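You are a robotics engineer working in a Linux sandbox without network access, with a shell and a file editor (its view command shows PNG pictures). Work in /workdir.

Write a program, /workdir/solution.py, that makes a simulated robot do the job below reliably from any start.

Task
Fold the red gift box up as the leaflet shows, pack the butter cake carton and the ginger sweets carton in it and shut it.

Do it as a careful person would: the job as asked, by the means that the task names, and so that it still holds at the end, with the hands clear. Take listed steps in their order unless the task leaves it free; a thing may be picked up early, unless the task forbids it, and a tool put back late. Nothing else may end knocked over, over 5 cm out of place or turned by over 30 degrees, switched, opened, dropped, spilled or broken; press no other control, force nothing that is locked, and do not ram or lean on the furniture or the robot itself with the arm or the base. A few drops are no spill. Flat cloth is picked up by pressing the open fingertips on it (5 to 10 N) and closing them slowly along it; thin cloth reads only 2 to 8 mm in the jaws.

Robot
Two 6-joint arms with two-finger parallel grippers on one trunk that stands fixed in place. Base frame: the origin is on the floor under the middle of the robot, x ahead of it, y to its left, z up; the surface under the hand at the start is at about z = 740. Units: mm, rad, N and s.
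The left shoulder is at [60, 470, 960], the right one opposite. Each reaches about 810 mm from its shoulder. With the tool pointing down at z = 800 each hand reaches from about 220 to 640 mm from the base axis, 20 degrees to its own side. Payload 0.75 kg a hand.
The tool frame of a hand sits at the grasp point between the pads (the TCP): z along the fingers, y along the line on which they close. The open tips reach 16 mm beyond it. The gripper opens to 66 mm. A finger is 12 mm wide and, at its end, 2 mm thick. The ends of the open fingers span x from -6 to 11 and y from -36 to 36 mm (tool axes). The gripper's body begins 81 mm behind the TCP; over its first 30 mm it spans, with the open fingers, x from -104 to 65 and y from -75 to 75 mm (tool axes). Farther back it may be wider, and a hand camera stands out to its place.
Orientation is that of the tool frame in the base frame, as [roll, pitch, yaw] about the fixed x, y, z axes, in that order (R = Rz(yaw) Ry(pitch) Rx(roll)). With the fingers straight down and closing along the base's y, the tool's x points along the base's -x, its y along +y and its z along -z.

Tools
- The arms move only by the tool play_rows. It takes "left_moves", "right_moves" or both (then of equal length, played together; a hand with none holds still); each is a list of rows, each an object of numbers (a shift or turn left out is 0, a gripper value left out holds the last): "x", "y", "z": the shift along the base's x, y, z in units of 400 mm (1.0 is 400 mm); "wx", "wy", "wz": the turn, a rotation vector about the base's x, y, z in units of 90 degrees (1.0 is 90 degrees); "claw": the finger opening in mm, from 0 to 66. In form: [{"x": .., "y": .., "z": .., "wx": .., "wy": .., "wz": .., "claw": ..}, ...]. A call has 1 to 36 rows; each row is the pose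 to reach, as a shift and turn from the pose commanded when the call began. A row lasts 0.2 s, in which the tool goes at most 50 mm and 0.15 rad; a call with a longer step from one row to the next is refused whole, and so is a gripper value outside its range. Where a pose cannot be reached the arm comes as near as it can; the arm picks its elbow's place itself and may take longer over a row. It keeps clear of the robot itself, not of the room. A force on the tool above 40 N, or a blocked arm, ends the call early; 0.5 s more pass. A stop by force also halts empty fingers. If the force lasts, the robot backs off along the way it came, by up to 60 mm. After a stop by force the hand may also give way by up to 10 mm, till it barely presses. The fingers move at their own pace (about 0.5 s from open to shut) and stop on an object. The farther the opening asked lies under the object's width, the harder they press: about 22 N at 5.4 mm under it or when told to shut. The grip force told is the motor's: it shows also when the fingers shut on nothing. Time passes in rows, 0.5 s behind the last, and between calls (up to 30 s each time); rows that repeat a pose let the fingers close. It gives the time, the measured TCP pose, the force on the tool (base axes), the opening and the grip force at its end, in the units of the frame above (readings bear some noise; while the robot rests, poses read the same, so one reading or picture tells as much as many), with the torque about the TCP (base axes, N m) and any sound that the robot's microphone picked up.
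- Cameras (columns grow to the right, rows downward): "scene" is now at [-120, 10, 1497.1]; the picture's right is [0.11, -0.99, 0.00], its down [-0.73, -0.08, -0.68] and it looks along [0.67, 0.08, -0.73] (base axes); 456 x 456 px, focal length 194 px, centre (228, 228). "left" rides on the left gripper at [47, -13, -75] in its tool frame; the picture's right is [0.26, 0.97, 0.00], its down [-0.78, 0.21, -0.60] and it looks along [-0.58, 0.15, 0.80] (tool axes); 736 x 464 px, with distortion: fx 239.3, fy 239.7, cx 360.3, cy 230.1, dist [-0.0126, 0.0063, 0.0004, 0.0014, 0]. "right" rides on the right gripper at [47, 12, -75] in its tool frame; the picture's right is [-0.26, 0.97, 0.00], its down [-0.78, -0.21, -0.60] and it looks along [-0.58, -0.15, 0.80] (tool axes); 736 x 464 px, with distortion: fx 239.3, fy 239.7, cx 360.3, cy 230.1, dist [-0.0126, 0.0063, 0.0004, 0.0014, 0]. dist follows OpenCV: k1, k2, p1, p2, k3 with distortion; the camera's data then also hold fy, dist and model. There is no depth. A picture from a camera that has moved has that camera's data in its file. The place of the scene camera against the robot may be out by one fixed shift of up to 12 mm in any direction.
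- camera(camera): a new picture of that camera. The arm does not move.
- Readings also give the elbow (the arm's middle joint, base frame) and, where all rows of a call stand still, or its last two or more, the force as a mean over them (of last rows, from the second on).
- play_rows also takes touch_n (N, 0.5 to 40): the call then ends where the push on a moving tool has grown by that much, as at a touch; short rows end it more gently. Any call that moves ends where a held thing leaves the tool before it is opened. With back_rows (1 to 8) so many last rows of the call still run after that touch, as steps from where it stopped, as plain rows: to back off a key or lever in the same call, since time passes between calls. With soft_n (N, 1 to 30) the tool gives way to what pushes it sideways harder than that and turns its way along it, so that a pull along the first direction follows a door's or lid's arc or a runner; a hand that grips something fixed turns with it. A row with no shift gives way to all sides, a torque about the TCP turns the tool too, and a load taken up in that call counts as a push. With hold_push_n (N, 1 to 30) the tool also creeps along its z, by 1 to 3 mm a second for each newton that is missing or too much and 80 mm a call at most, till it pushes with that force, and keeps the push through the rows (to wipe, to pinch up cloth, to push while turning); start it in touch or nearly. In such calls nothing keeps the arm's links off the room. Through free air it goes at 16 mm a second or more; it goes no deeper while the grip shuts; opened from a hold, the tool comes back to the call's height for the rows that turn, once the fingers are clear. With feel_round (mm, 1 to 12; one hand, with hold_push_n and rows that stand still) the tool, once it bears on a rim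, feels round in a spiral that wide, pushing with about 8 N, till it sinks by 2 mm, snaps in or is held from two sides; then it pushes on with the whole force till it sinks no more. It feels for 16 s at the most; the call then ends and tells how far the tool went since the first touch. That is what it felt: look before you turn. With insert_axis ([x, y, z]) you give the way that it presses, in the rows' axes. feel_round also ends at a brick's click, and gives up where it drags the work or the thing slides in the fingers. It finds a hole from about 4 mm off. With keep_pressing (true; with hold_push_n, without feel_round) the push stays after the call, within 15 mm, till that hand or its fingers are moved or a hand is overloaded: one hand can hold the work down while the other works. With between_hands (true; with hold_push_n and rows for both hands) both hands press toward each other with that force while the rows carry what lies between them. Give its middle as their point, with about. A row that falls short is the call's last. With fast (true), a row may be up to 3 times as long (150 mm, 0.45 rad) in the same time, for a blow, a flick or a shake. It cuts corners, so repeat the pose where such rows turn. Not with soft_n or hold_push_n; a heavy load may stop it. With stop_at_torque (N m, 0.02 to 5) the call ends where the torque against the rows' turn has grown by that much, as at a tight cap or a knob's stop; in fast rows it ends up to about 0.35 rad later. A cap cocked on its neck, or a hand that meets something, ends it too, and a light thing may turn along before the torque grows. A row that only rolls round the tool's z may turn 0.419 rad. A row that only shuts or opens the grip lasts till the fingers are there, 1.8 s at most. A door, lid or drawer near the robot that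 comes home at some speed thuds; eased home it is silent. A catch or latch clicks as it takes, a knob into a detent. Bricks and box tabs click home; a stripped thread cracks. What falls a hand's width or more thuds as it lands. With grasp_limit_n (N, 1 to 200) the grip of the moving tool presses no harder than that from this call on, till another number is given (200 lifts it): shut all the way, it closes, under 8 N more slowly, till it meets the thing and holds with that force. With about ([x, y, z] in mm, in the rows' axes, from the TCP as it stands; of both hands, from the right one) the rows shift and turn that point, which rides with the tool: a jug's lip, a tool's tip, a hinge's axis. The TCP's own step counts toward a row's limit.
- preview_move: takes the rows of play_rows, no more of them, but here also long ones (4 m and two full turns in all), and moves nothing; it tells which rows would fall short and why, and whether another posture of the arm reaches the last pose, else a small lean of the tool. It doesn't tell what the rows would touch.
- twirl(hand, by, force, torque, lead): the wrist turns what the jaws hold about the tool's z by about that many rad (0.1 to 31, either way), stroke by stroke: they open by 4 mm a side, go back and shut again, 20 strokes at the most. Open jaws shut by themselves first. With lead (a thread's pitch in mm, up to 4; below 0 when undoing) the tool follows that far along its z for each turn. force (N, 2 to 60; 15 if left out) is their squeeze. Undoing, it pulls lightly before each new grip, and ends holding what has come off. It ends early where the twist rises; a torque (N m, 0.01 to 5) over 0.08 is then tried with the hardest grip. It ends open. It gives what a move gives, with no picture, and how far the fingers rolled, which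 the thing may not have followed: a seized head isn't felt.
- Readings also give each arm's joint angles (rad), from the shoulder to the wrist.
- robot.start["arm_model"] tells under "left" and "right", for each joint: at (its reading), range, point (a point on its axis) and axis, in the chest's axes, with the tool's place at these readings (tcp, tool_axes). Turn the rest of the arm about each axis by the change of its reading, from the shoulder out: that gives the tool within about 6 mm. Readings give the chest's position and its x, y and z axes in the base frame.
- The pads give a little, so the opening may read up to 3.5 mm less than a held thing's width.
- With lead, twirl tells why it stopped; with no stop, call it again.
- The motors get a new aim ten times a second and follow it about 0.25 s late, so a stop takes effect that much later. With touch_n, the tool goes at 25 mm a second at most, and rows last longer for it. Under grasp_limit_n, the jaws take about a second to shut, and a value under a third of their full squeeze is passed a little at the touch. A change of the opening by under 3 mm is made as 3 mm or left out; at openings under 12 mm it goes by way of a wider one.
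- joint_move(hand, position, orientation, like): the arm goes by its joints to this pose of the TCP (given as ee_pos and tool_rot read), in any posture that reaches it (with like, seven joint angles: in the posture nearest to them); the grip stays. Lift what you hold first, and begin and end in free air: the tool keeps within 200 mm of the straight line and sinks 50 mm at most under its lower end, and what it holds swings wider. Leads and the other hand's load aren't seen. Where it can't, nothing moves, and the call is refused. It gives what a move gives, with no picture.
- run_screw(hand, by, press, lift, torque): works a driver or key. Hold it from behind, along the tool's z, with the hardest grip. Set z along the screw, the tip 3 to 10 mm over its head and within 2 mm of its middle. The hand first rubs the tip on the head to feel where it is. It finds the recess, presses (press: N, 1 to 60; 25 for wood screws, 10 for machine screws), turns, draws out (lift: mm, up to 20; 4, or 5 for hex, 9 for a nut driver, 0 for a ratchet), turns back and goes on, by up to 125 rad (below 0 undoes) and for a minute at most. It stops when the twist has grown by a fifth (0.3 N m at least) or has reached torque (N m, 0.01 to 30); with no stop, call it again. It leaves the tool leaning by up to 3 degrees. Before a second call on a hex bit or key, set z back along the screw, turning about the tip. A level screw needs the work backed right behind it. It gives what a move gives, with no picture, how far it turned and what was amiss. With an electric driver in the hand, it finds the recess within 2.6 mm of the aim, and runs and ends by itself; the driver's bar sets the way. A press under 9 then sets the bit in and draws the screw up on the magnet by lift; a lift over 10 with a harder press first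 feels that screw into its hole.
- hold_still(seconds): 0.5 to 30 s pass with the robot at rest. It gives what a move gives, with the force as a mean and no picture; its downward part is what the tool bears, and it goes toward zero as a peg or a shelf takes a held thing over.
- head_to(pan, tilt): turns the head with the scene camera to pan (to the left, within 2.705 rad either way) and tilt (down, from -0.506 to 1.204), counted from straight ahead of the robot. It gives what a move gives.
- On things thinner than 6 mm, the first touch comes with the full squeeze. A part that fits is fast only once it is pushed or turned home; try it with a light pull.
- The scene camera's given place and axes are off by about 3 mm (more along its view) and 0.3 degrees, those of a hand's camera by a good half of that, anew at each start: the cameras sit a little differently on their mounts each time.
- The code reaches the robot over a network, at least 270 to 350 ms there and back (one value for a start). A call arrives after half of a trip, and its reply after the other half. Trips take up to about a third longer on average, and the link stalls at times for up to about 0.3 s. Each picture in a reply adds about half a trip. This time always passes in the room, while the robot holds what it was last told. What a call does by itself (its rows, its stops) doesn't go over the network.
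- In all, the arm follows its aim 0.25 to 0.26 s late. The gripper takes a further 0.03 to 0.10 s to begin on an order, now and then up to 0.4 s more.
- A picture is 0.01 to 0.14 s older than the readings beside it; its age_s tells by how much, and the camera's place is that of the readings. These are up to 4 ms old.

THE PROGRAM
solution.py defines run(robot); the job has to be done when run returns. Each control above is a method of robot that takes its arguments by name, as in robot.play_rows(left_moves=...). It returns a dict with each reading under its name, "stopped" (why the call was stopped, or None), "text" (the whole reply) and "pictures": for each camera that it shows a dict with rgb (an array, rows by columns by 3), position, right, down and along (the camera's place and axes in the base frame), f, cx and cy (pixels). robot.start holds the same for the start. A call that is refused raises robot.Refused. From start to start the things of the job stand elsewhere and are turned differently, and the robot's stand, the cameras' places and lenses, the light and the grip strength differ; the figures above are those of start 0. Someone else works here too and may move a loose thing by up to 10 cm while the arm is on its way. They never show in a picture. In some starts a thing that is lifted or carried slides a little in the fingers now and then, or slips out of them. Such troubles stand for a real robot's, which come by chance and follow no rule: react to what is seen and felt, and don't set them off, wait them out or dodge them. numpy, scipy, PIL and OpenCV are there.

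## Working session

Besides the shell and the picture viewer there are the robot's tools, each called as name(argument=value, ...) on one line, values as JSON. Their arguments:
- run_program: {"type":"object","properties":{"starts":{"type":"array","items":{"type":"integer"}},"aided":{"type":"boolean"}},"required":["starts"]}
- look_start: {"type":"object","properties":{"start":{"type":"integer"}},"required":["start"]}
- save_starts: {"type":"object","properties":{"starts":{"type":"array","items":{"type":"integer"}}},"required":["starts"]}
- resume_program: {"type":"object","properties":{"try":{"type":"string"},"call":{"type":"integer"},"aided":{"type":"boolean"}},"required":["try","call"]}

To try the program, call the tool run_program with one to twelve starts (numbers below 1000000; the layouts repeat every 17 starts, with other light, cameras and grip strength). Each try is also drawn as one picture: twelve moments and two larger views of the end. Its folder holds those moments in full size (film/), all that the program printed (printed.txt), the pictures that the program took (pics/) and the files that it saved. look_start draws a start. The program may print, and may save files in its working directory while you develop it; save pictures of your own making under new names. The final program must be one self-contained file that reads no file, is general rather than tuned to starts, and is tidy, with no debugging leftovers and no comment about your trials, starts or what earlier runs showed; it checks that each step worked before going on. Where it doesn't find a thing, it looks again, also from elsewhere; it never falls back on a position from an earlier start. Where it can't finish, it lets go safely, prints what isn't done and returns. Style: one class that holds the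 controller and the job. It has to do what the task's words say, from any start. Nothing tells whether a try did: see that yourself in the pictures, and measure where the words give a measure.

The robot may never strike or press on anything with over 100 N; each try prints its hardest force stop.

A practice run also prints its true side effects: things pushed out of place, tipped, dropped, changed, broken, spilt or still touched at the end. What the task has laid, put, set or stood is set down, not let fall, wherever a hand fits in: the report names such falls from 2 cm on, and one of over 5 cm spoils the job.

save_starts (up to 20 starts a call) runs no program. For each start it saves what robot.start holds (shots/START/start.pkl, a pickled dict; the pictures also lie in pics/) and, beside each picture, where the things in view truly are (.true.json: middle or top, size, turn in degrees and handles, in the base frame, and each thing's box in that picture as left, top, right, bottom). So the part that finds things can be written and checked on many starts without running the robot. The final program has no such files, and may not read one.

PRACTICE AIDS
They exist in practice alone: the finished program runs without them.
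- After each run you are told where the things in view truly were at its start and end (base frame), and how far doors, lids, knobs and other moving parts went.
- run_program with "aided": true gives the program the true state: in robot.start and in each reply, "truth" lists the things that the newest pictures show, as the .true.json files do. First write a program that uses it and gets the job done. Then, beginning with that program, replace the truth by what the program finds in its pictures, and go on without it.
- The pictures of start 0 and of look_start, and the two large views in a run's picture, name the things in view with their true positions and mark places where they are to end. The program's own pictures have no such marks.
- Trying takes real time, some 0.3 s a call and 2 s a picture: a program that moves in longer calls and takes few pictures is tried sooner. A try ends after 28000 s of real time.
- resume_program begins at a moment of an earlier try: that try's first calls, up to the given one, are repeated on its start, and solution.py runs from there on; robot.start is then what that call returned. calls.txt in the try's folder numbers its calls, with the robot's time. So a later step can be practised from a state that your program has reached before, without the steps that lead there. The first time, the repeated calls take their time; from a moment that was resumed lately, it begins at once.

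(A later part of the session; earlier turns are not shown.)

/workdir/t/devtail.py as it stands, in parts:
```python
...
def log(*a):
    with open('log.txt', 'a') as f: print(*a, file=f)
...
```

run_program(starts=[0,1,14], aided=true)

```text
start 0: the program ran to its end; ended at 309 s after 167 calls; force stops 0; side effects: month box is still touched; picture: runs/068_start0/film.png
truly, at the start (base frame, mm): red gift box middle [357.0, -31.0, 741.0], turned -112.0 degrees; butter cake carton middle [430.0, 350.0, 750.0], turned -140.0 degrees; red gift box inside top [361.0, -33.0, 743.0], turned -112.0 degrees; ginger sweets carton middle [431.0, -326.0, 749.0], turned 28.0 degrees; red gift box left front ear middle [319.0, 108.0, 741.0], turned to -0.0 degrees (shut 90.0, open 0.0); red gift box left outer wall middle [403.0, 85.0, 741.0], turned to -0.0 degrees (shut 90.0, open 0.0); red gift box left wall top middle [416.0, 118.0, 741.0], turned to 0.0 degrees (shut 90.0, open 0.0); red gift box left inner wall middle [428.0, 149.0, 741.0], turned to 0.0 degrees (shut 90.0, open 0.0); red gift box front wall middle [275.0, 1.0, 741.0], turned to 0.0 degrees (shut 90.0, open 0.0); red gift box right outer wall middle [311.0, -147.0, 741.0], turned to -0.0 degrees (shut 90.0, open 0.0); red gift box right wall top middle [298.0, -180.0, 741.0], turned to 0.0 degrees (shut 90.0, open 0.0); red gift box right back ear middle [395.0, -170.0, 741.0], turned to 0.0 degrees (shut 90.0, open 0.0); red gift box right inner wall middle [285.0, -212.0, 741.0], turned to 0.0 degrees (shut 90.0, open 0.0); red gift box left back ear middle [480.0, 44.0, 741.0], turned to 0.0 degrees (shut 90.0, open 0.0); red gift box right front ear middle [234.0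, -106.0, 741.0], turned to -0.0 degrees (shut 90.0, open 0.0); red gift box back wall middle [439.0, -64.0, 741.0], turned to -0.0 degrees (shut 90.0, open 0.0)
truly, at the end (base frame, mm): red gift box middle [383.0, 6.0, 741.0], turned -99.0 degrees; butter cake carton middle [430.0, 350.0, 750.0], turned -140.0 degrees; red gift box inside top [387.0, 6.0, 743.0], turned -99.0 degrees; ginger sweets carton middle [431.0, -326.0, 749.0], turned 28.0 degrees; red gift box back wall middle [451.0, -5.0, 770.0], turned to 66.1 degrees (shut 90.0, open 0.0); red gift box right outer wall middle [362.0, -117.0, 742.0], turned to 0.1 degrees (shut 90.0, open 0.0); red gift box right back ear middle [432.0, -119.0, 769.0], turned to -1.1 degrees (shut 90.0, open 0.0); red gift box right wall top middle [357.0, -151.0, 742.0], turned to 0.1 degrees (shut 90.0, open 0.0); red gift box front wall middle [296.0, 21.0, 742.0], turned to 0.7 degrees (shut 90.0, open 0.0); red gift box right front ear middle [279.0, -93.0, 742.0], turned to 0.0 degrees (shut 90.0, open 0.0); red gift box lid middle [486.0, -11.0, 849.0], turned to -0.0 degrees (shut 90.0, open 0.0); red gift box right lid wing middle [469.0, -115.0, 850.0], turned to 0.1 degrees (shut 90.0, open 0.0); red gift box right inner wall middle [351.0, -185.0, 742.0], turned to -0.1 degrees (shut 90.0, open 0.0); red gift box left back ear middle [469.0, 108.0, 770.0], turned to 2.7 degrees (shut 90.0, open 0.0); red gift box left outer wall middle [404.0, 130.0, 742.0], turned to 0.0 degrees (shut 90.0, open 0.0); red gift box left front ear middle [316.0, 134.0, 742.0], turned to 1.2 degrees (shut 90.0, open 0.0)
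truly, parts that move: red gift box left front ear turns from 90 (shut) to 0 (open) degrees: -0 at the start, -0 to 1.3 on the way, 1.2 at the end; red gift box left outer wall turns from 90 (shut) to 0 (open) degrees: -0 at the start, -0 to 0.3 on the way, 0 at the end; red gift box left wall top turns from 90 (shut) to 0 (open) degrees: 0 at the start, 0 to 0.2 on the way, 0.2 at the end; red gift box left inner wall turns from 90 (shut) to 0 (open) degrees: 0 at the start, 0 to 0 on the way, 0 at the end; red gift box front wall turns from 90 (shut) to 0 (open) degrees: 0 at the start, 0 to 1.3 on the way, 0.7 at the end; red gift box right outer wall turns from 90 (shut) to 0 (open) degrees: -0 at the start, -0 to 0.1 on the way, 0.1 at the end; red gift box right wall top turns from 90 (shut) to 0 (open) degrees: 0 at the start, 0 to 0.4 on the way, 0.1 at the end; red gift box right back ear turns from 90 (shut) to 0 (open) degrees: 0 at the start, -1.1 to 0.1 on the way, -1.1 at the end

start 1: the program ran to its end; ended at 323 s after 171 calls; force stops 1, the hardest at 40 N; side effects: month box front is still touched; picture: runs/068_start1/film.png
truly, at the start (base frame, mm): red gift box middle [352.0, 19.0, 741.0], turned -60.0 degrees; butter cake carton middle [434.0, 337.0, 750.0], turned -26.0 degrees; red gift box inside top [355.0, 21.0, 743.0], turned -60.0 degrees; ginger sweets carton middle [429.0, -320.0, 749.0], turned 123.0 degrees; red gift box right front ear middle [335.0, -124.0, 741.0], turned to -0.0 degrees (shut 90.0, open 0.0); red gift box right outer wall middle [415.0, -89.0, 741.0], turned to -0.0 degrees (shut 90.0, open 0.0); red gift box right wall top middle [432.0, -119.0, 741.0], turned to 0.0 degrees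 (shut 90.0, open 0.0); red gift box front wall middle [276.0, -25.0, 741.0], turned to 0.0 degrees (shut 90.0, open 0.0); red gift box right inner wall middle [450.0, -148.0, 741.0], turned to 0.0 degrees (shut 90.0, open 0.0); red gift box left outer wall middle [289.0, 127.0, 741.0], turned to -0.0 degrees (shut 90.0, open 0.0); red gift box left back ear middle [369.0, 162.0, 741.0], turned to 0.0 degrees (shut 90.0, open 0.0); red gift box left wall top middle [271.0, 157.0, 741.0], turned to 0.0 degrees (shut 90.0, open 0.0); red gift box left inner wall middle [254.0, 187.0, 741.0], turned to 0.0 degrees (shut 90.0, open 0.0); red gift box right back ear middle [485.0, -36.0, 741.0], turned to 0.0 degrees (shut 90.0, open 0.0); red gift box back wall middle [428.0, 64.0, 741.0], turned to -0.0 degrees (shut 90.0, open 0.0); red gift box left front ear middle [219.0, 75.0, 741.0], turned to -0.0 degrees (shut 90.0, open 0.0)
truly, at the end (base frame, mm): red gift box middle [391.0, 8.0, 741.0], turned -107.0 degrees; butter cake carton middle [434.0, 337.0, 750.0], turned -26.0 degrees; red gift box inside top [395.0, 7.0, 743.0], turned -107.0 degrees; ginger sweets carton middle [429.0, -320.0, 749.0], turned 123.0 degrees; red gift box front wall middle [354.0, 19.0, 767.0], turned to 125.8 degrees (shut 90.0, open 0.0); red gift box back wall middle [458.0, -12.0, 770.0], turned to 65.1 degrees (shut 90.0, open 0.0); red gift box left front ear middle [387.0, 130.0, 766.0], turned to 1.0 degrees (shut 90.0, open 0.0); red gift box right outer wall middle [354.0, -111.0, 742.0], turned to 0.1 degrees (shut 90.0, open 0.0); red gift box right back ear middle [424.0, -122.0, 769.0], turned to -1.1 degrees (shut 90.0, open 0.0); red gift box right front ear middle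 [320.0, -90.0, 766.0], turned to 0.2 degrees (shut 90.0, open 0.0); red gift box left outer wall middle [427.0, 128.0, 742.0], turned to 0.0 degrees (shut 90.0, open 0.0); red gift box right wall top middle [344.0, -145.0, 742.0], turned to -0.1 degrees (shut 90.0, open 0.0); red gift box left back ear middle [489.0, 99.0, 769.0], turned to 3.4 degrees (shut 90.0, open 0.0); red gift box left wall top middle [437.0, 161.0, 742.0], turned to 0.8 degrees (shut 90.0, open 0.0); red gift box right lid wing middle [462.0, -123.0, 849.0], turned to 0.0 degrees (shut 90.0, open 0.0); red gift box lid middle [492.0, -23.0, 849.0], turned to -0.1 degrees (shut 90.0, open 0.0)
truly, parts that move: red gift box right front ear turns from 90 (shut) to 0 (open) degrees: -0 at the start, -0 to 0.2 on the way, 0.2 at the end; red gift box right outer wall turns from 90 (shut) to 0 (open) degrees: -0 at the start, -0 to 0.1 on the way, 0.1 at the end; red gift box right wall top turns from 90 (shut) to 0 (open) degrees: 0 at the start, -0.1 to 0.1 on the way, -0.1 at the end; red gift box front wall turns from 90 (shut) to 0 (open) degrees: 0 at the start, 0 to 125.8 on the way, 125.8 at the end; red gift box right inner wall turns from 90 (shut) to 0 (open) degrees: 0 at the start, -0.1 to 0 on the way, -0.1 at the end; red gift box left outer wall turns from 90 (shut) to 0 (open) degrees: -0 at the start, -0 to 0.5 on the way, 0 at the end; red gift box left back ear turns from 90 (shut) to 0 (open) degrees: 0 at the start, -21.9 to 59.6 on the way, 3.4 at the end; red gift box left wall top turns from 90 (shut) to 0 (open) degrees: 0 at the start, 0 to 0.8 on the way, 0.8 at the end

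start 14: the program ran to its end; ended at 306 s after 167 calls; force stops 0; side effects: month box is still touched; picture: runs/068_start14/film.png
truly, at the start (base frame, mm): red gift box middle [326.0, -22.0, 741.0], turned -64.0 degrees; butter cake carton middle [391.0, 305.0, 750.0], turned 162.0 degrees; red gift box inside top [329.0, -20.0, 743.0], turned -64.0 degrees; ginger sweets carton middle [339.0, -379.0, 749.0], turned 154.0 degrees; red gift box left back ear middle [352.0, 120.0, 741.0], turned to 0.0 degrees (shut 90.0, open 0.0); red gift box left outer wall middle [270.0, 90.0, 741.0], turned to -0.0 degrees (shut 90.0, open 0.0); red gift box left wall top middle [255.0, 122.0, 741.0], turned to 0.0 degrees (shut 90.0, open 0.0); red gift box left inner wall middle [240.0, 152.0, 741.0], turned to 0.0 degrees (shut 90.0, open 0.0); red gift box left lid wing middle [436.0, 150.0, 741.0], turned to 0.0 degrees (shut 90.0, open 0.0); red gift box back wall middle [405.0, 18.0, 741.0], turned to -0.0 degrees (shut 90.0, open 0.0); red gift box left front ear middle [197.0, 43.0, 741.0], turned to -0.0 degrees (shut 90.0, open 0.0); red gift box lid middle [482.0, 56.0, 741.0], turned to -0.0 degrees (shut 90.0, open 0.0); red gift box front wall middle [247.0, -61.0, 741.0], turned to 0.0 degrees (shut 90.0, open 0.0); red gift box tuck flap middle [556.0, 93.0, 741.0], turned to -0.0 degrees (shut 90.0, open 0.0); red gift box right back ear middle [454.0, -86.0, 741.0], turned to 0.0 degrees (shut 90.0, open 0.0); red gift box right front ear middle [299.0, -163.0, 741.0], turned to -0.0 degrees (shut 90.0, open 0.0)
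truly, at the end (base frame, mm): red gift box middle [380.0, 6.0, 741.0], turned -95.0 degrees; butter cake carton middle [391.0, 305.0, 750.0], turned 162.0 degrees; red gift box inside top [384.0, 6.0, 743.0], turned -95.0 degrees; ginger sweets carton middle [339.0, -379.0, 749.0], turned 154.0 degrees; red gift box back wall middle [449.0, 0.0, 770.0], turned to 66.1 degrees (shut 90.0, open 0.0); red gift box right outer wall middle [370.0, -119.0, 742.0], turned to 0.0 degrees (shut 90.0, open 0.0); red gift box right back ear middle [440.0, -114.0, 769.0], turned to -1.2 degrees (shut 90.0, open 0.0); red gift box right wall top middle [367.0, -153.0, 742.0], turned to 0.1 degrees (shut 90.0, open 0.0); red gift box front wall middle [293.0, 13.0, 742.0], turned to 0.0 degrees (shut 90.0, open 0.0); red gift box right front ear middle [284.0, -101.0, 742.0], turned to 0.1 degrees (shut 90.0, open 0.0); red gift box lid middle [484.0, -3.0, 849.0], turned to -0.0 degrees (shut 90.0, open 0.0); red gift box right lid wing middle [476.0, -108.0, 850.0], turned to 0.1 degrees (shut 90.0, open 0.0); red gift box right inner wall middle [364.0, -187.0, 742.0], turned to -0.1 degrees (shut 90.0, open 0.0); red gift box left back ear middle [458.0, 115.0, 769.0], turned to 1.3 degrees (shut 90.0, open 0.0); red gift box left outer wall middle [391.0, 131.0, 742.0], turned to 0.0 degrees (shut 90.0, open 0.0); red gift box left front ear middle [303.0, 128.0, 742.0], turned to 1.0 degrees (shut 90.0, open 0.0)
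truly, parts that move: red gift box left back ear turns from 90 (shut) to 0 (open) degrees: 0 at the start, -23.1 to 59.4 on the way, 1.3 at the end; red gift box left outer wall turns from 90 (shut) to 0 (open) degrees: -0 at the start, -0 to 0.4 on the way, 0 at the end; red gift box left wall top turns from 90 (shut) to 0 (open) degrees: 0 at the start, 0 to 0.1 on the way, 0.1 at the end; red gift box left inner wall turns from 90 (shut) to 0 (open) degrees: 0 at the start, 0 to 0 on the way, -0 at the end; red gift box left lid wing turns from 90 (shut) to 0 (open) degrees: 0 at the start, 0 to 0 on the way, 0 at the end; red gift box back wall turns from 90 (shut) to 0 (open) degrees: -0 at the start, -0 to 141.7 on the way, 66.1 at the end; red gift box left front ear turns from 90 (shut) to 0 (open) degrees: -0 at the start, -0 to 1.1 on the way, 1 at the end; red gift box lid turns from 90 (shut) to 0 (open) degrees: -0 at the start, -0 to -0 on the way, -0 at the end
```

```bash
cd /workdir; cat > t/lg.sh <<'E'
#!/bin/bash
# lg.sh RUN FROMCALL [TOCALL] [grep -v pattern]
for d in /workdir/runs/$1*; do echo "# $(basename $d)"; awk -v a=$2 -v b=${3:-9999} '{if($1+0>0)n=$1; if(n>=a&&n<=b)print}' $d/log.txt | sed 's/fold_//' | grep -Ev "${4:-zzzz}" | cut -c1-125; done
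E
chmod +x t/lg.sh; grep -h "== drag" runs/068*/log.txt; t/lg.sh 068 114 999 " R .*\| $|flick L .*(1[01][0-9]|[678][0-9]) e.*\| $"
```

```text
== drag 78 131 x=299 yaw=-92
== drag 78 133 x=295 y=-4 yaw=-88
== drag 78 129 x=290 yaw=-89
# 068_start0
128 slide R -47,15,4 e8,-17,1 F-10,-17,25 c56 | B=68 x=375
129 hold R -57,31,14 e-2,-1,-7 F-1,-1,-6 c56 | x=381 y=3
137 flick L -54,-130,11 e-2,-2,-1 F1,1,6 c66 | 
138 flick L -53,-119,1 e-1,0,1 F-12,-15,7 c66 | 
139 flick L -60,-79,48 e-8,9,-7 F-2,-3,-5 c66 | x=384 yaw=-97
== flick front 145 261 B=67 lbe=3 x=384 y=4 yaw=-97
148 flick L -55,-131,11 e-3,-3,-1 F2,2,4 c66 | 
149 flick L -54,-119,1 e-2,0,1 F-13,-17,7 c66 | 
150 flick L -62,-80,47 e-10,10,-8 F-2,-1,-5 c66 | 
== flick front 156 284 B=67 lbe=3 x=385 y=4 yaw=-97
159 flick L -53,-130,11 e-1,-2,-1 F3,1,4 c66 | 
160 flick L -53,-119,1 e-1,0,1 F-8,-15,7 c66 | 
161 flick L -65,-76,46 e-13,12,-9 F-3,-4,-3 c66 | B=66 y=6 yaw=-100
== flick front 167 308 B=66 lbe=3 x=383 y=6 yaw=-99
FAIL no lift
# 068_start1
118 travel L -290,0,191 e0,0,1 F0,0,1 c66 | rbe=-1
== back 121 220 B=70 lbe=4 x=360 y=9 yaw=-97
128 slide R -48,14,3 e8,-18,0 F-10,-19,26 c55 | B=67 x=371
129 hold R -56,34,19 e-1,3,-2 F12,7,-6 c56 | x=379 y=4
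137 flick L -52,-128,12 e0,0,0 F2,2,4 c66 | 
138 flick L -52,-119,2 e0,0,2 F-12,-18,8 c66 | 
139 flick L -61,-81,47 e-9,7,-7 F-3,-3,-4 c66 | x=382 y=6 yaw=-99
== flick front 145 262 B=66 lbe=4 x=382 y=6 yaw=-99
148 flick L -53,-131,10 e-1,-3,-2 F1,2,4 c66 | 
149 flick L -51,-119,2 e1,0,2 F-6,-15,11 c66 | 
150 flick L -62,-80,47 e-10,9,-8 F-4,-5,-4 c66 | B=65 y=8 yaw=-101
== flick front 156 285 B=65 lbe=4 x=382 y=8 yaw=-101
159 flick L -53,-130,13 e-1,-1,1 F3,1,3 c66 | 
160 flick L -53,-120,1 e-1,0,1 F-9,-19,8 c66 | 
161 flick L -59,-91,43 e-7,-3,-12 F-5,-13,1 c66 | F=47 x=387 yaw=-104
162 flick L -53,-116,77 e-1,-2,-3 F9,8,-4 c66 | F=21
== flick front 167 308 F=21 B=65 lbe=3 x=388 y=9 yaw=-104
170 front_wall L -52,-125,8 e0,-3,-1 F1,1,4 c66 | 
171 !! play_rows ['stopped in row 24 (left hand): the force on the tool passed its limit at 40 N (the readings are from after
171 front_wall L -48,-22,48 e4,-9,14 F4,8,2 c30 | F=126 x=391 yaw=-107
FAIL a move was stopped: stopped in row 24 (left hand): the force on the tool passed its limit at 40 N (the readings are from
# 068_start14
128 slide R -48,17,4 e6,-14,1 F-15,-20,28 c56 | B=68 x=374 y=3
129 hold R -55,32,17 e-1,1,-4 F6,3,-6 c56 | x=382 y=1
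137 flick L -53,-130,11 e-1,-1,-1 F2,0,4 c66 | 
138 flick L -52,-119,2 e0,0,2 F-7,-13,10 c66 | 
139 flick L -62,-78,46 e-10,10,-9 F-1,-1,-6 c66 | x=384
141 flick L -53,-113,119 e-1,0,-1 F-1,1,-7 c66 | y=3
== flick front 145 258 B=67 x=384 y=3 yaw=-93
148 flick L -52,-130,11 e0,-2,-1 F2,1,5 c66 | 
149 flick L -51,-120,2 e1,0,2 F-14,-17,9 c66 | 
150 flick L -64,-79,43 e-12,10,-12 F-1,-2,-6 c66 | B=66 x=382 yaw=-94
== flick front 156 281 B=66 x=382 y=4 yaw=-94
159 flick L -53,-131,12 e-1,-3,0 F1,1,3 c66 | 
160 flick L -53,-119,2 e-1,1,2 F-10,-16,8 c66 | 
161 flick L -65,-76,44 e-13,14,-11 F-1,-2,-5 c66 | x=380 y=6
== flick front 167 305 B=66 x=380 y=6 yaw=-95
FAIL no lift
```

```bash
cd /workdir; wc -l src/*.py t/*.py t/*.sh dev/*.py; cat src/a_geometry.py
```

```text
   270 src/a_geometry.py
   249 src/b_vision.py
   206 src/c_motion.py
    61 src/d_seeing.py
   234 src/e_job.py
    42 t/common.py
    73 t/devtail.py
     3 t/ed.py
    17 t/f1.py
     5 t/f2.py
    68 t/fake.py
     8 t/t1.py
    15 t/t2.py
    24 t/t3.py
    39 t/t4.py
     9 t/t5.py
    29 t/x1.py
    23 t/x2.py
     3 t/lg.sh
     5 t/mk.sh
    12 dev/ba.py
    46 dev/ba2.py
     8 dev/cal7.py
    17 dev/cam.py
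    14 dev/dz.py
    13 dev/e1.py
    12 dev/e10.py
    23 dev/e11.py
    21 dev/e12.py
    14 dev/e13.py
    21 dev/e14.py
    18 dev/e15.py
    20 dev/e16.py
    25 dev/e17.py
    23 dev/e18.py
    11 dev/e19.py
    29 dev/e2.py
    15 dev/e20.py
    11 dev/e21.py
    13 dev/e22.py
    14 dev/e23.py
    13 dev/e24.py
    16 dev/e25.py
    19 dev/e26.py
    22 dev/e27.py
    16 dev/e28.py
    20 dev/e29.py
    13 dev/e3.py
    12 dev/e30.py
    33 dev/e31.py
    16 dev/e32.py
    24 dev/e33.py
    16 dev/e34.py
    18 dev/e35.py
    11 dev/e36.py
     8 dev/e37.py
    11 dev/e38.py
     5 dev/e39.py
     9 dev/e4.py
    21 dev/e5.py
     9 dev/e6.py
    40 dev/e7.py
    18 dev/e8.py
    31 dev/e9.py
    50 dev/fake.py
    59 dev/flat.py
    64 dev/geo.py
    45 dev/kin.py
    13 dev/lag.py
    38 dev/lib0.py
   122 dev/lib1.py
   140 dev/ops.py
    56 dev/opt.py
    22 dev/sheet.py
  2773 total
"""Folds the red gift box, packs the two cartons in it and shuts it.

Lengths are in mm, forces in N, fold and hand angles in degrees, joint angles in rad.
Box frame: origin on the table under the middle of the box's floor, x to the box's right,
y toward the lid, z up. Moves are written for the left hand and mirrored for the right.
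"""
import re
from collections import namedtuple
from functools import lru_cache, partial

import cv2
import numpy as np
from scipy.optimize import least_squares
from scipy.spatial.transform import Rotation

TABLE = 740.0
HANDS = ("left", "right")
OTHER = {"left": "right", "right": "left"}
SIGN = {"left": -1, "right": 1}
UP = np.array([0.0, 0.0, 1.0])
NOTHING = np.zeros(3)


# ---------------------------------------------------------------- rotations

def cos_sin(degrees):
    return np.cos(np.radians(degrees)), np.sin(np.radians(degrees))


def rot_x(degrees):
    c, s = cos_sin(degrees)
    return np.array([[1, 0, 0], [0, c, -s], [0, s, c]])


def rot_y(degrees):
    c, s = cos_sin(degrees)
    return np.array([[c, 0, s], [0, 1, 0], [-s, 0, c]])


def rot_z(degrees):
    c, s = cos_sin(degrees)
    return np.array([[c, -s, 0], [s, c, 0], [0, 0, 1]])


def to_vector(matrix):
    return Rotation.from_matrix(matrix).as_rotvec()


def to_matrix(vector):
    return Rotation.from_rotvec(vector).as_matrix()


def aim(heading, tilt, roll=0):
    """Tool axes with the fingers leant from straight down toward a heading; at roll 0 the camera is underneath."""
    return rot_z(heading) @ rot_y(180 - tilt) @ rot_z(roll)


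def corners(xs, ys, zs):
    return np.array([(x, y, z) for x in xs for y in ys for z in zs], float)


def blend(table, at):
    """Interpolates the rows of a table by its first column."""
    table = np.array(table, float)
    return [np.interp(at, table[:, 0], column) for column in table.T[1:]]


# ---------------------------------------------------------------- the arms

PLATFORM = corners((0, 173), (-600, 600), (760, 833))
SHOULDER = {"left": np.array([60.0, 470.0, 960.0]), "right": np.array([60.0, -470.0, 960.0])}
UPPER_ARM = np.array([59.55, 0.0, 300.0])
FOREARM = 300.0
WRIST_TO_TCP = 199.74
JOINT_MIN = np.radians([-175, -104, 20, -175, -105, -175])
JOINT_MAX = np.radians([175, 70, 178, 175, 126, 175])
STIFFNESS = np.array([90, 180, 270, 90, 70, 25.0])  # N m per rad
DEAD_BAND = np.radians([0.19, 1.04, 0.48, 0.22, 0.22, 0.24])  # friction leaves a joint this short of its command
DROOP = np.radians([0, 1.15, -0.24, 0, -0.04, 0])
DROOP_PER_NM = np.radians([0, 0, 0.2, 0.43, 0.38, 0.2])


def chain(hand, joints):
    """Points and axes of the six joints, the TCP and the tool axes."""
    links = (NOTHING, UPPER_ARM, FOREARM * UP, NOTHING, NOTHING, WRIST_TO_TCP * UP)
    point, frame, points, axes = SHOULDER[hand], np.eye(3), [], []
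    for angle, about, link in zip(np.degrees(joints), (2, 1, 1, 2, 1, 2), links):
        points.append(point)
        axes.append(frame[:, about])
        frame = frame @ (rot_z if about == 2 else rot_y)(angle)
        point = point + frame @ link
    return np.array(points), np.array(axes), point, frame


def forward(hand, joints):
    return chain(hand, joints)[2:]


def postures(hand, tcp, axes):
    """The two sets of joint angles that reach a tool pose."""
    wrist = tcp - axes[:, 2] * WRIST_TO_TCP - SHOULDER[hand]
    upper, crank = np.linalg.norm(UPPER_ARM), np.arctan2(UPPER_ARM[0], UPPER_ARM[2])
    elbow = np.arccos(np.clip((wrist @ wrist - upper ** 2 - FOREARM ** 2) / (2 * upper * FOREARM), -1, 1))
    swing = np.arctan2(wrist[1], wrist[0])
    lift = (np.arctan2(np.hypot(*wrist[:2]), wrist[2])
            - np.arctan2(FOREARM * np.sin(elbow), upper + FOREARM * np.cos(elbow)))
    rest = (rot_z(np.degrees(swing)) @ rot_y(np.degrees(lift + elbow))).T @ axes
    bend = np.arccos(np.clip(rest[2, 2], -1, 1))
    return [np.array([swing, lift - crank, elbow + crank, np.arctan2(s * rest[1, 2], s * rest[0, 2]),
                      s * bend, np.arctan2(s * rest[2, 1], -s * rest[2, 0])]) for s in (1, -1)]


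def nearest_posture(hand, tcp, axes, joints):
    options = [q + np.round((joints - q) / (2 * np.pi)) * 2 * np.pi for q in postures(hand, tcp, axes)]
    return min(options, key=lambda q: np.abs(q - joints).sum())


def joint_margin(joints):
    return min((joints - JOINT_MIN).min(), (JOINT_MAX - joints).min())


def weight_torque(hand, joints):
    points, axes, _, frame = chain(hand, joints)
    masses = ((0.8, (points[1] + 2 * points[2]) / 3, 1), (0.7, (points[2] + points[3]) / 2, 2),
              (0.85, points[3] + frame @ [-15, 0, 85], 5))
    return sum(-9.81e-3 * kg * np.cross(axes, centre - points)[:, 2] * (np.arange(6) <= last)
               for kg, centre, last in masses)


# ---------------------------------------------------------------- the hands

TIP = np.array([2.5, 0.0, 15.0])

# A hand's goal in the base frame: the tool point `pivot` lies at `point` and pushes with `force`.
Pose = namedtuple("Pose", "point axes claw pivot force")


def hand_pose(frame, hand, point, axes, claw=0, finger=0, force=NOTHING, reach=None):
    """A goal for a fingertip (0: between them) from the left hand's version in a frame on the table."""
    mirror = np.array([1, -SIGN[hand], 1])
    turn = rot_z(frame["yaw"]) * [-SIGN[hand], 1, 1]
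    pivot = TIP + [0, finger * (claw if reach is None else reach) / 2, 0]
    return Pose(turn @ point + [frame["x"], frame["y"], TABLE], turn @ axes * mirror, claw, pivot * mirror,
                turn @ force)


def tcp_of(pose):
    return pose.point - pose.axes @ pose.pivot


def finger_section(claw, finger, depth, count=2):
    """Points across a finger (+1 or -1 on the tool's y) at some depth behind its tip."""
    low, high, pad, back = blend([(0, -2.5, 8.5, 0, 1), (48, -23, 20, 3, 21), (68, -31, 24, 3, 26),
                                  (90, -35, 25, 3, 26)], depth)
    return corners(np.linspace(low, high, count), finger * (claw / 2 + np.linspace(pad, back, count)),
                   [TIP[2] - depth])


@lru_cache(maxsize=None)
def finger_points(claw, finger):
    """Points of one finger (or of both, with finger 0), counted from the fingertip."""
    sections = [finger_section(claw, f, depth, 5) for f in (1, -1) if finger in (0, f) for depth in range(0, 91, 3)]
    return np.vstack(sections) - TIP - [0, finger * claw / 2, 0]


def arm_hulls(hand, joints, claw):
    """Convex point sets that enclose the hand and the forearm."""
    points, axes, tcp, frame = chain(hand, joints)
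    parts = [finger_points(round(claw), f) + TIP + [0, f * claw / 2, 0] for f in (1, -1)]
    parts += [corners((-35, 25), (-75, 75), (-100, -75)), corners((-35, 30), (-32, 32), (-230, -100)),
              corners((25, 66), (-28, 28), (-100, -68)), corners((-110, -35), (-21, 21), (-140, -95))]
    across = corners((-35, 35), (-35, 35), [0]) @ [axes[2], np.cross(axes[2], axes[3]), NOTHING]
    return [part @ frame.T + tcp for part in parts] + [np.vstack([points[2] + across, points[3] + across])]


# ---------------------------------------------------------------- the box

HALF_CARD = 1.5
LID_HINGE, TUCK_HINGE, INNER_HINGE = 119.6, 229.6, 163.1

# A panel of the flat blank; its hinge lies `offset` from the middle along `outward`.
Panel = namedtuple("Panel", "parent outward offset outline")


def blank_panels():
    def across(parent, side, offset, half):
        return Panel(parent, np.array([0, side, 0]), offset, np.array(half + [(-x, y) for x, y in half[::-1]]))

    panels = {
        "floor": across(None, 0, 0, [(93.3, -56.5), (93.3, 56.5)]),
        "front": across("floor", -1, 56.5, [(4, -109.3), (9, -113.2), (11, -119.5), (90, -119.5), (90, -56.5)]),
        "back": across("floor", 1, 56.5, [(90, 56.5), (90, LID_HINGE)]),
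        "lid": across("back", 1, LID_HINGE, [(82, LID_HINGE), (82, TUCK_HINGE)]),
        "tuck": across("lid", 1, TUCK_HINGE, [(76.8, TUCK_HINGE), (76.8, 267.4), (70.4, 278), (59.4, 283.6)]),
    }
    ear = [(90, 58), (137, 58), (141.8, 63), (141.8, 101), (117, 115), (90, 116.8)]
    wing = [(82, 122.5), (90, 123.3), (100.3, 127.1), (114.5, 138.7), (126.1, 153.7), (135, 167.8), (135, 202.3),
            (82, 221)]
    for side in HANDS:
        for name, parent, outline in (
                ("front ear", "front", [(x, -y) for x, y in ear[::-1]]),
                ("back ear", "back", ear),
                ("outer", "floor", [(93.3, -57.5), (156.3, -57.5), (156.3, 57.5), (93.3, 57.5)]),
                ("top", f"{side} outer", [(156.3, -53.4), (INNER_HINGE, -53.4), (INNER_HINGE, 53.4), (156.3, 53.4)]),
                ("inner", f"{side} top", [(INNER_HINGE, -53.4), (223.4, -50.5), (223.4, 50.5), (INNER_HINGE, 53.4)]),
                ("wing", "lid", wing)):
            sign = SIGN[side]
            mirrored = np.array([(sign * x, y) for x, y in outline][::sign])
            panels[f"{side} {name}"] = Panel(parent, np.array([sign, 0, 0]), outline[0][0], mirrored)
    return panels


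PANELS = blank_panels()
FOLDS = [name for name in PANELS if name != "floor"]


def folded(state):
    """Each panel's (axes, shift) from the flat blank; in the base frame if the state has x, y and yaw."""
    origin = [state["x"], state["y"], TABLE] if "x" in state else NOTHING
    places = {"floor": (rot_z(state.get("yaw", 0)), origin + HALF_CARD * UP)}
    for name in FOLDS:
        panel, angle = PANELS[name], state.get(name, 0)
        turn = rot_x(angle * panel.outward[1]) if panel.outward[1] else rot_y(-angle * panel.outward[0])
        axes, shift = places[panel.parent]
        hinge = panel.outward * panel.offset
        places[name] = axes @ turn, shift + axes @ (hinge - turn @ hinge)
    return places


def outside(name, folds, x, y):
    """Where a point on the outer face of the flat blank lies after folding."""
    axes, shift = folded(folds)[name]
    return axes @ [x, y, -HALF_CARD] + shift


def against(name, folds, x, y, tool, claw=0, finger=0, gap=0):
    """The fingertip's place near (x, y) at which the finger just meets a panel's outer face, and the way it pushes."""
    axes, shift = folded(folds)[name]
    points = finger_points(round(claw), finger) @ tool.T @ axes + [x, y, 0]
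    outline = PANELS[name].outline
    edges, spokes = np.roll(outline, -1, 0) - outline, points[:, None, :2] - outline
    over = (edges[:, 0] * spokes[..., 1] >= edges[:, 1] * spokes[..., 0]).all(1)
    return axes @ [x, y, -HALF_CARD - points[over, 2].max() - gap] + shift, axes[:, 2]


def box_shapes(state):
    return [PANELS[name].outline @ axes[:, :2].T + shift for name, (axes, shift) in folded(state).items()]


def rim_samples():
    """Points along all panel edges: the panel's number, the flat place and the flat outward normal."""
    samples = []
    for number, panel in enumerate(PANELS.values()):
        for a, b in zip(panel.outline, np.roll(panel.outline, -1, 0)):
            length = np.linalg.norm(b - a)
            along, count = (b - a) / length, int((length - 4) / 4)
            samples += [(number, [*(a + along * (2 + (length - 4) * (i + 0.5) / count)), 0], [along[1], -along[0], 0])
                        for i in range(count)]
    return [np.array(column) for column in zip(*samples)]


RIM_PANEL, RIM_POINT, RIM_NORMAL = rim_samples()


def rim(state):
    """The edge samples' places and their panels' axes."""
    axes, shifts = (np.array(column)[RIM_PANEL] for column in zip(*folded(state).values()))
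    return np.einsum("nij,nj->ni", axes, RIM_POINT) + shifts, axes
```

```bash
cd /workdir; cat src/c_motion.py
```

```text
# ---------------------------------------------------------------- the job

WORK_PLACE = {"x": 365.0, "y": 0.0, "yaw": -90.0}
NEAR_PLACE = {**WORK_PLACE, "x": 292.0}  # leaves room for the flat lid
FAR_PLACE = {**WORK_PLACE, "x": 382.0}  # leaves room for a hand between the front wall and the robot
LOOKOUT = {hand: hand_pose(FAR_PLACE, hand, [-290, 0, 190], aim(0, 40), 66) for hand in HANDS}
SURVEY = (([-60, 60, 110], aim(-30, 0, 15), False), ([-20, -100, 140], aim(90, 40), False),
          ([-20, 60, 140], aim(105, 70, -105), False), ([-20, -20, 190], aim(-30, 70, -180), False),
          ([-300, -80, 190], aim(15, 70, -120), False))

# Where a hand pins the card: x, y, heading, tilt and finger opening.
ON_SIDE_WALL, ON_BACK_WALL = (-125, 0, -110, 3, 56), (-45, 80, 73, 3, 56)
ON_REAR_FLOOR, BETWEEN_EARS = (-52, 26, 73, 3, 56), (-38, 5, 73, 7, 46)
DRAG_LAG = np.array([5, 4, 1.5])  # in x, y and yaw, the soft arms fall this short when they drag the box

# The hand's heading, tilt and roll as an ear's fold goes on.
EAR_AIMS = {"back": [(0, -5, 50, -15), (90, 10, 52, -10), (170, 28, 53, -5)],
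            "front": [(0, 15, 42, -10), (90, 0, 34, -20), (170, -25, 30, -35)]}


def apart(a, b):
    return np.hypot(a["x"] - b["x"], a["y"] - b["y"])


def require(condition, problem):
    if not condition:
        raise RuntimeError(problem)


def between(a, b, share):
    """The pose part of the way from one to another, with the second one's pivot going straight."""
    start = tcp_of(a) + a.axes @ b.pivot
    axes = to_matrix(to_vector(b.axes @ a.axes.T) * share) @ a.axes
    return Pose(start + (b.point - start) * share, axes, a.claw + (b.claw - a.claw) * share, b.pivot,
                a.force + (b.force - a.force) * share)


def in_steps(start, targets, length, angle):
    """Cuts the hands' ways through target poses into steps of no more than a length and an angle (rad)."""
    steps = []
    for target in targets:
        count = 1 + int(max(max(np.linalg.norm(tcp_of(pose) - tcp_of(start[hand])) / length,
                                np.linalg.norm(to_vector(pose.axes @ start[hand].axes.T)) / angle)
                            for hand, pose in target.items()))
        steps += [{hand: between(start[hand], pose, (i + 1) / count) for hand, pose in target.items()}
                  for i in range(count)]
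        start = target
    return steps


def tool_pose(hand, joints, claw):
    return Pose(*forward(hand, joints), claw, NOTHING, NOTHING)


class GiftBoxJob:
    def __init__(self, robot):
        self.robot = robot
        self.reading = robot.start
        self.offsets = {"left": np.zeros(12), "right": np.zeros(12), "scene": np.zeros(6)}
        self.slack = {hand: np.zeros(6) for hand in HANDS}
        self.trim = {hand: np.zeros(6) for hand in HANDS}
        self.joints, self.goal, self.command = {}, {}, self.read_poses()
        self.duty = dict.fromkeys(HANDS)
        self.box = {**dict.fromkeys(FOLDS, 0.0), **WORK_PLACE}
        self.cartons = {}
        self.carrying = False
        self.clicks = 0
        self.take_stock()

    # ------------------------------------------------------------ moving the arms

    def read_joints(self, hand):
        sign = SIGN[hand]
        return np.array(self.reading[f"{hand}_joint angles"])[[0, 1, 3, 4, 5, 6]] * [sign, 1, 1, sign, 1, sign]

    def true_joints(self, hand):
        return self.read_joints(hand) + np.radians(self.offsets[hand][:6])

    def opening(self, hand):
        return self.reading[f"{hand}_gripper_width"]

    def read_poses(self):
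        return {hand: Pose(np.array(self.reading[f"{hand}_ee_pos"], float),
                           Rotation.from_euler("xyz", self.reading[f"{hand}_tool_rot"]).as_matrix(),
                           self.opening(hand), NOTHING, NOTHING) for hand in HANDS}

    def take_stock(self):
        """Makes the hands' goals the places where they are."""
        for hand in HANDS:
            self.joints[hand] = self.true_joints(hand)
            tcp, axes = forward(hand, self.joints[hand])
            self.goal[hand] = Pose(tcp + axes @ TIP, axes, self.opening(hand), TIP, NOTHING)

    def order(self, hand, joints, force=NOTHING):
        """The joint command that brings the soft, rubbing joints to the given angles and makes the tip push."""
        self.slack[hand] = np.clip(self.slack[hand] + (joints - self.joints[hand]) / np.radians(0.2), -1, 1)
        self.joints[hand] = joints
        points, axes, tcp, frame = chain(hand, joints)
        push = np.cross(axes, tcp + frame @ TIP - points) @ force / 1000 / STIFFNESS
        droop = DROOP + DROOP_PER_NM * weight_torque(hand, joints)
        wanted = joints - np.radians(self.offsets[hand][:6]) + DEAD_BAND * self.slack[hand] - droop + self.trim[hand]
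        return np.clip(wanted + push, JOINT_MIN + 0.005, JOINT_MAX - 0.005)

    def poser(self, hand):
        return partial(hand_pose, self.box, hand)

    def go(self, hand, poses, pace=20, **options):
        """Moves a hand through poses, by `pace` mm a row at most; if the other holds the box, it braces it."""
        targets, other = [{hand: pose} for pose in poses], OTHER[hand]
        if self.duty[other] and not self.duty[hand]:
            held = self.goal[other]
            for target in targets:
                target[other] = held._replace(force=np.r_[-target[hand].force[:2], held.force[2]])
        self.move(targets, pace, **options)

    def move(self, targets, pace, **options):
        def command(hand, pose):
            joints = nearest_posture(hand, tcp_of(pose), pose.axes, self.joints[hand])
            require(joint_margin(joints) > -0.1, f"the {hand} hand cannot reach")
            return tool_pose(hand, self.order(hand, joints, pose.force), pose.claw)

        steps = in_steps(self.goal, targets, pace, min(0.1, pace / 100))
        self.play([{hand: command(hand, pose) for hand, pose in step.items()} for step in steps], options)
        self.goal.update(targets[-1])

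    def play(self, commands, options):
        """Sends commands as rows; goes on where a call only ended because card slid from between the fingers."""
        def row(hand, pose):
            start = self.command[hand]
            numbers = np.r_[(pose.point - start.point) / 400, to_vector(pose.axes @ start.axes.T) / (np.pi / 2),
                            np.clip(pose.claw, 0, 66)]
            return dict(zip(("x", "y", "z", "wx", "wy", "wz", "claw"), numbers.tolist()))

        interruptions = 0
        while commands:
            steps = in_steps(self.command, commands, 48, 0.145)
            batch, commands = steps[:36], steps[36:]
            moves = {f"{hand}_moves": [row(hand, step[hand]) for step in batch] for hand in batch[0]}
            self.reading = self.robot.play_rows(**moves, **options)
            self.command.update(batch[-1])
            self.clicks += len(re.findall("heard:.*click", self.reading["text"]))
            if self.reading["stopped"]:
                slip = re.search(r"row (\d+)[^\n]*left the tool", self.reading["text"])
                interruptions += 1
                commands = [{**self.command, **step} for step in steps[int(slip[1]) - 1:]] if slip else []
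                self.command = self.read_poses()
                require(slip and not self.carrying and interruptions < 6, f"a move was stopped: {self.reading['stopped']}")

    def settle(self, hand, within=1.5):
        """Takes out what is left of a hand's miss, in free air."""
        for _ in range(2):
            goal, joints = self.goal[hand], self.true_joints(hand)
            tcp, axes = forward(hand, joints)
            if np.linalg.norm(tcp + axes @ goal.pivot - goal.point) < within:
                return
            miss = np.clip(self.joints[hand] - joints, -0.02, 0.02)
            self.trim[hand] += 0.7 * miss * (miss * self.slack[hand] > 0)
            self.joints[hand] = joints
            self.go(hand, [goal])

    def travel(self, hand, pose, flipped=False):
        """Goes to a pose in free air by the joints, with the wrist bent the usual way or flipped."""
        self.trim[hand] = np.zeros(6)
        self.swing(hand, postures(hand, tcp_of(pose), pose.axes)[flipped])
        claw, self.goal[hand] = self.goal[hand].claw, pose
        if abs(claw - pose.claw) > 3:
            self.go(hand, [pose])

    def swing(self, hand, target, splits=3):
        """A joint move, cut into pieces where the fingertips would stray from the straight line."""
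        def tip(joints):
            tcp, axes = forward(hand, joints)
            return tcp + axes @ TIP

        middle, line = (self.joints[hand] + target) / 2, (tip(self.joints[hand]) + tip(target)) / 2
        if splits and np.linalg.norm(tip(middle) - line) > 25:
            for _ in range(10):
                points, axes, _, _ = chain(hand, middle)
                slope = np.cross(axes, tip(middle) - points)[:3]
                middle[:3] += slope @ np.linalg.solve(slope.T @ slope + 400 * np.eye(3), line - tip(middle))
                middle = np.clip(middle, JOINT_MIN + 0.1, JOINT_MAX - 0.05)
            self.swing(hand, middle, splits - 1)
            self.swing(hand, target, splits - 1)
            return
        joints, sign = self.order(hand, target), SIGN[hand]
        command = tool_pose(hand, joints, self.command[hand].claw)
        try:
            self.reading = self.robot.joint_move(
                hand=hand, position=command.point.tolist(),
                orientation=Rotation.from_matrix(command.axes).as_euler("xyz").tolist(),
                like=np.insert(joints * [sign, 1, 1, sign, 1, sign], 2, 0).tolist())
            self.command = self.read_poses() if self.reading["stopped"] else {**self.command, hand: command}
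        except self.robot.Refused:
            start = self.read_joints(hand)
            way = np.linspace(start, joints, int(np.abs(joints - start).max() / 0.08) + 2)
            self.play([{hand: tool_pose(hand, step, command.claw)} for step in way], {})
        require(not self.reading["stopped"] and np.abs(self.read_joints(hand) - joints)[[0, 1, 2, 4]].max() < 0.2,
                f"the {hand} arm did not get through")

    def shift(self, hand, by, pace=15):
        """Takes the push off a hand and moves it by a step given in the box frame, for the left hand."""
        goal = self.goal[hand]
        step = hand_pose(self.box, hand, NOTHING, np.eye(3), force=by).force
        self.go(hand, [goal._replace(force=goal.force / 2), goal._replace(force=NOTHING),
                       goal._replace(point=goal.point + step, force=NOTHING)], pace)
```

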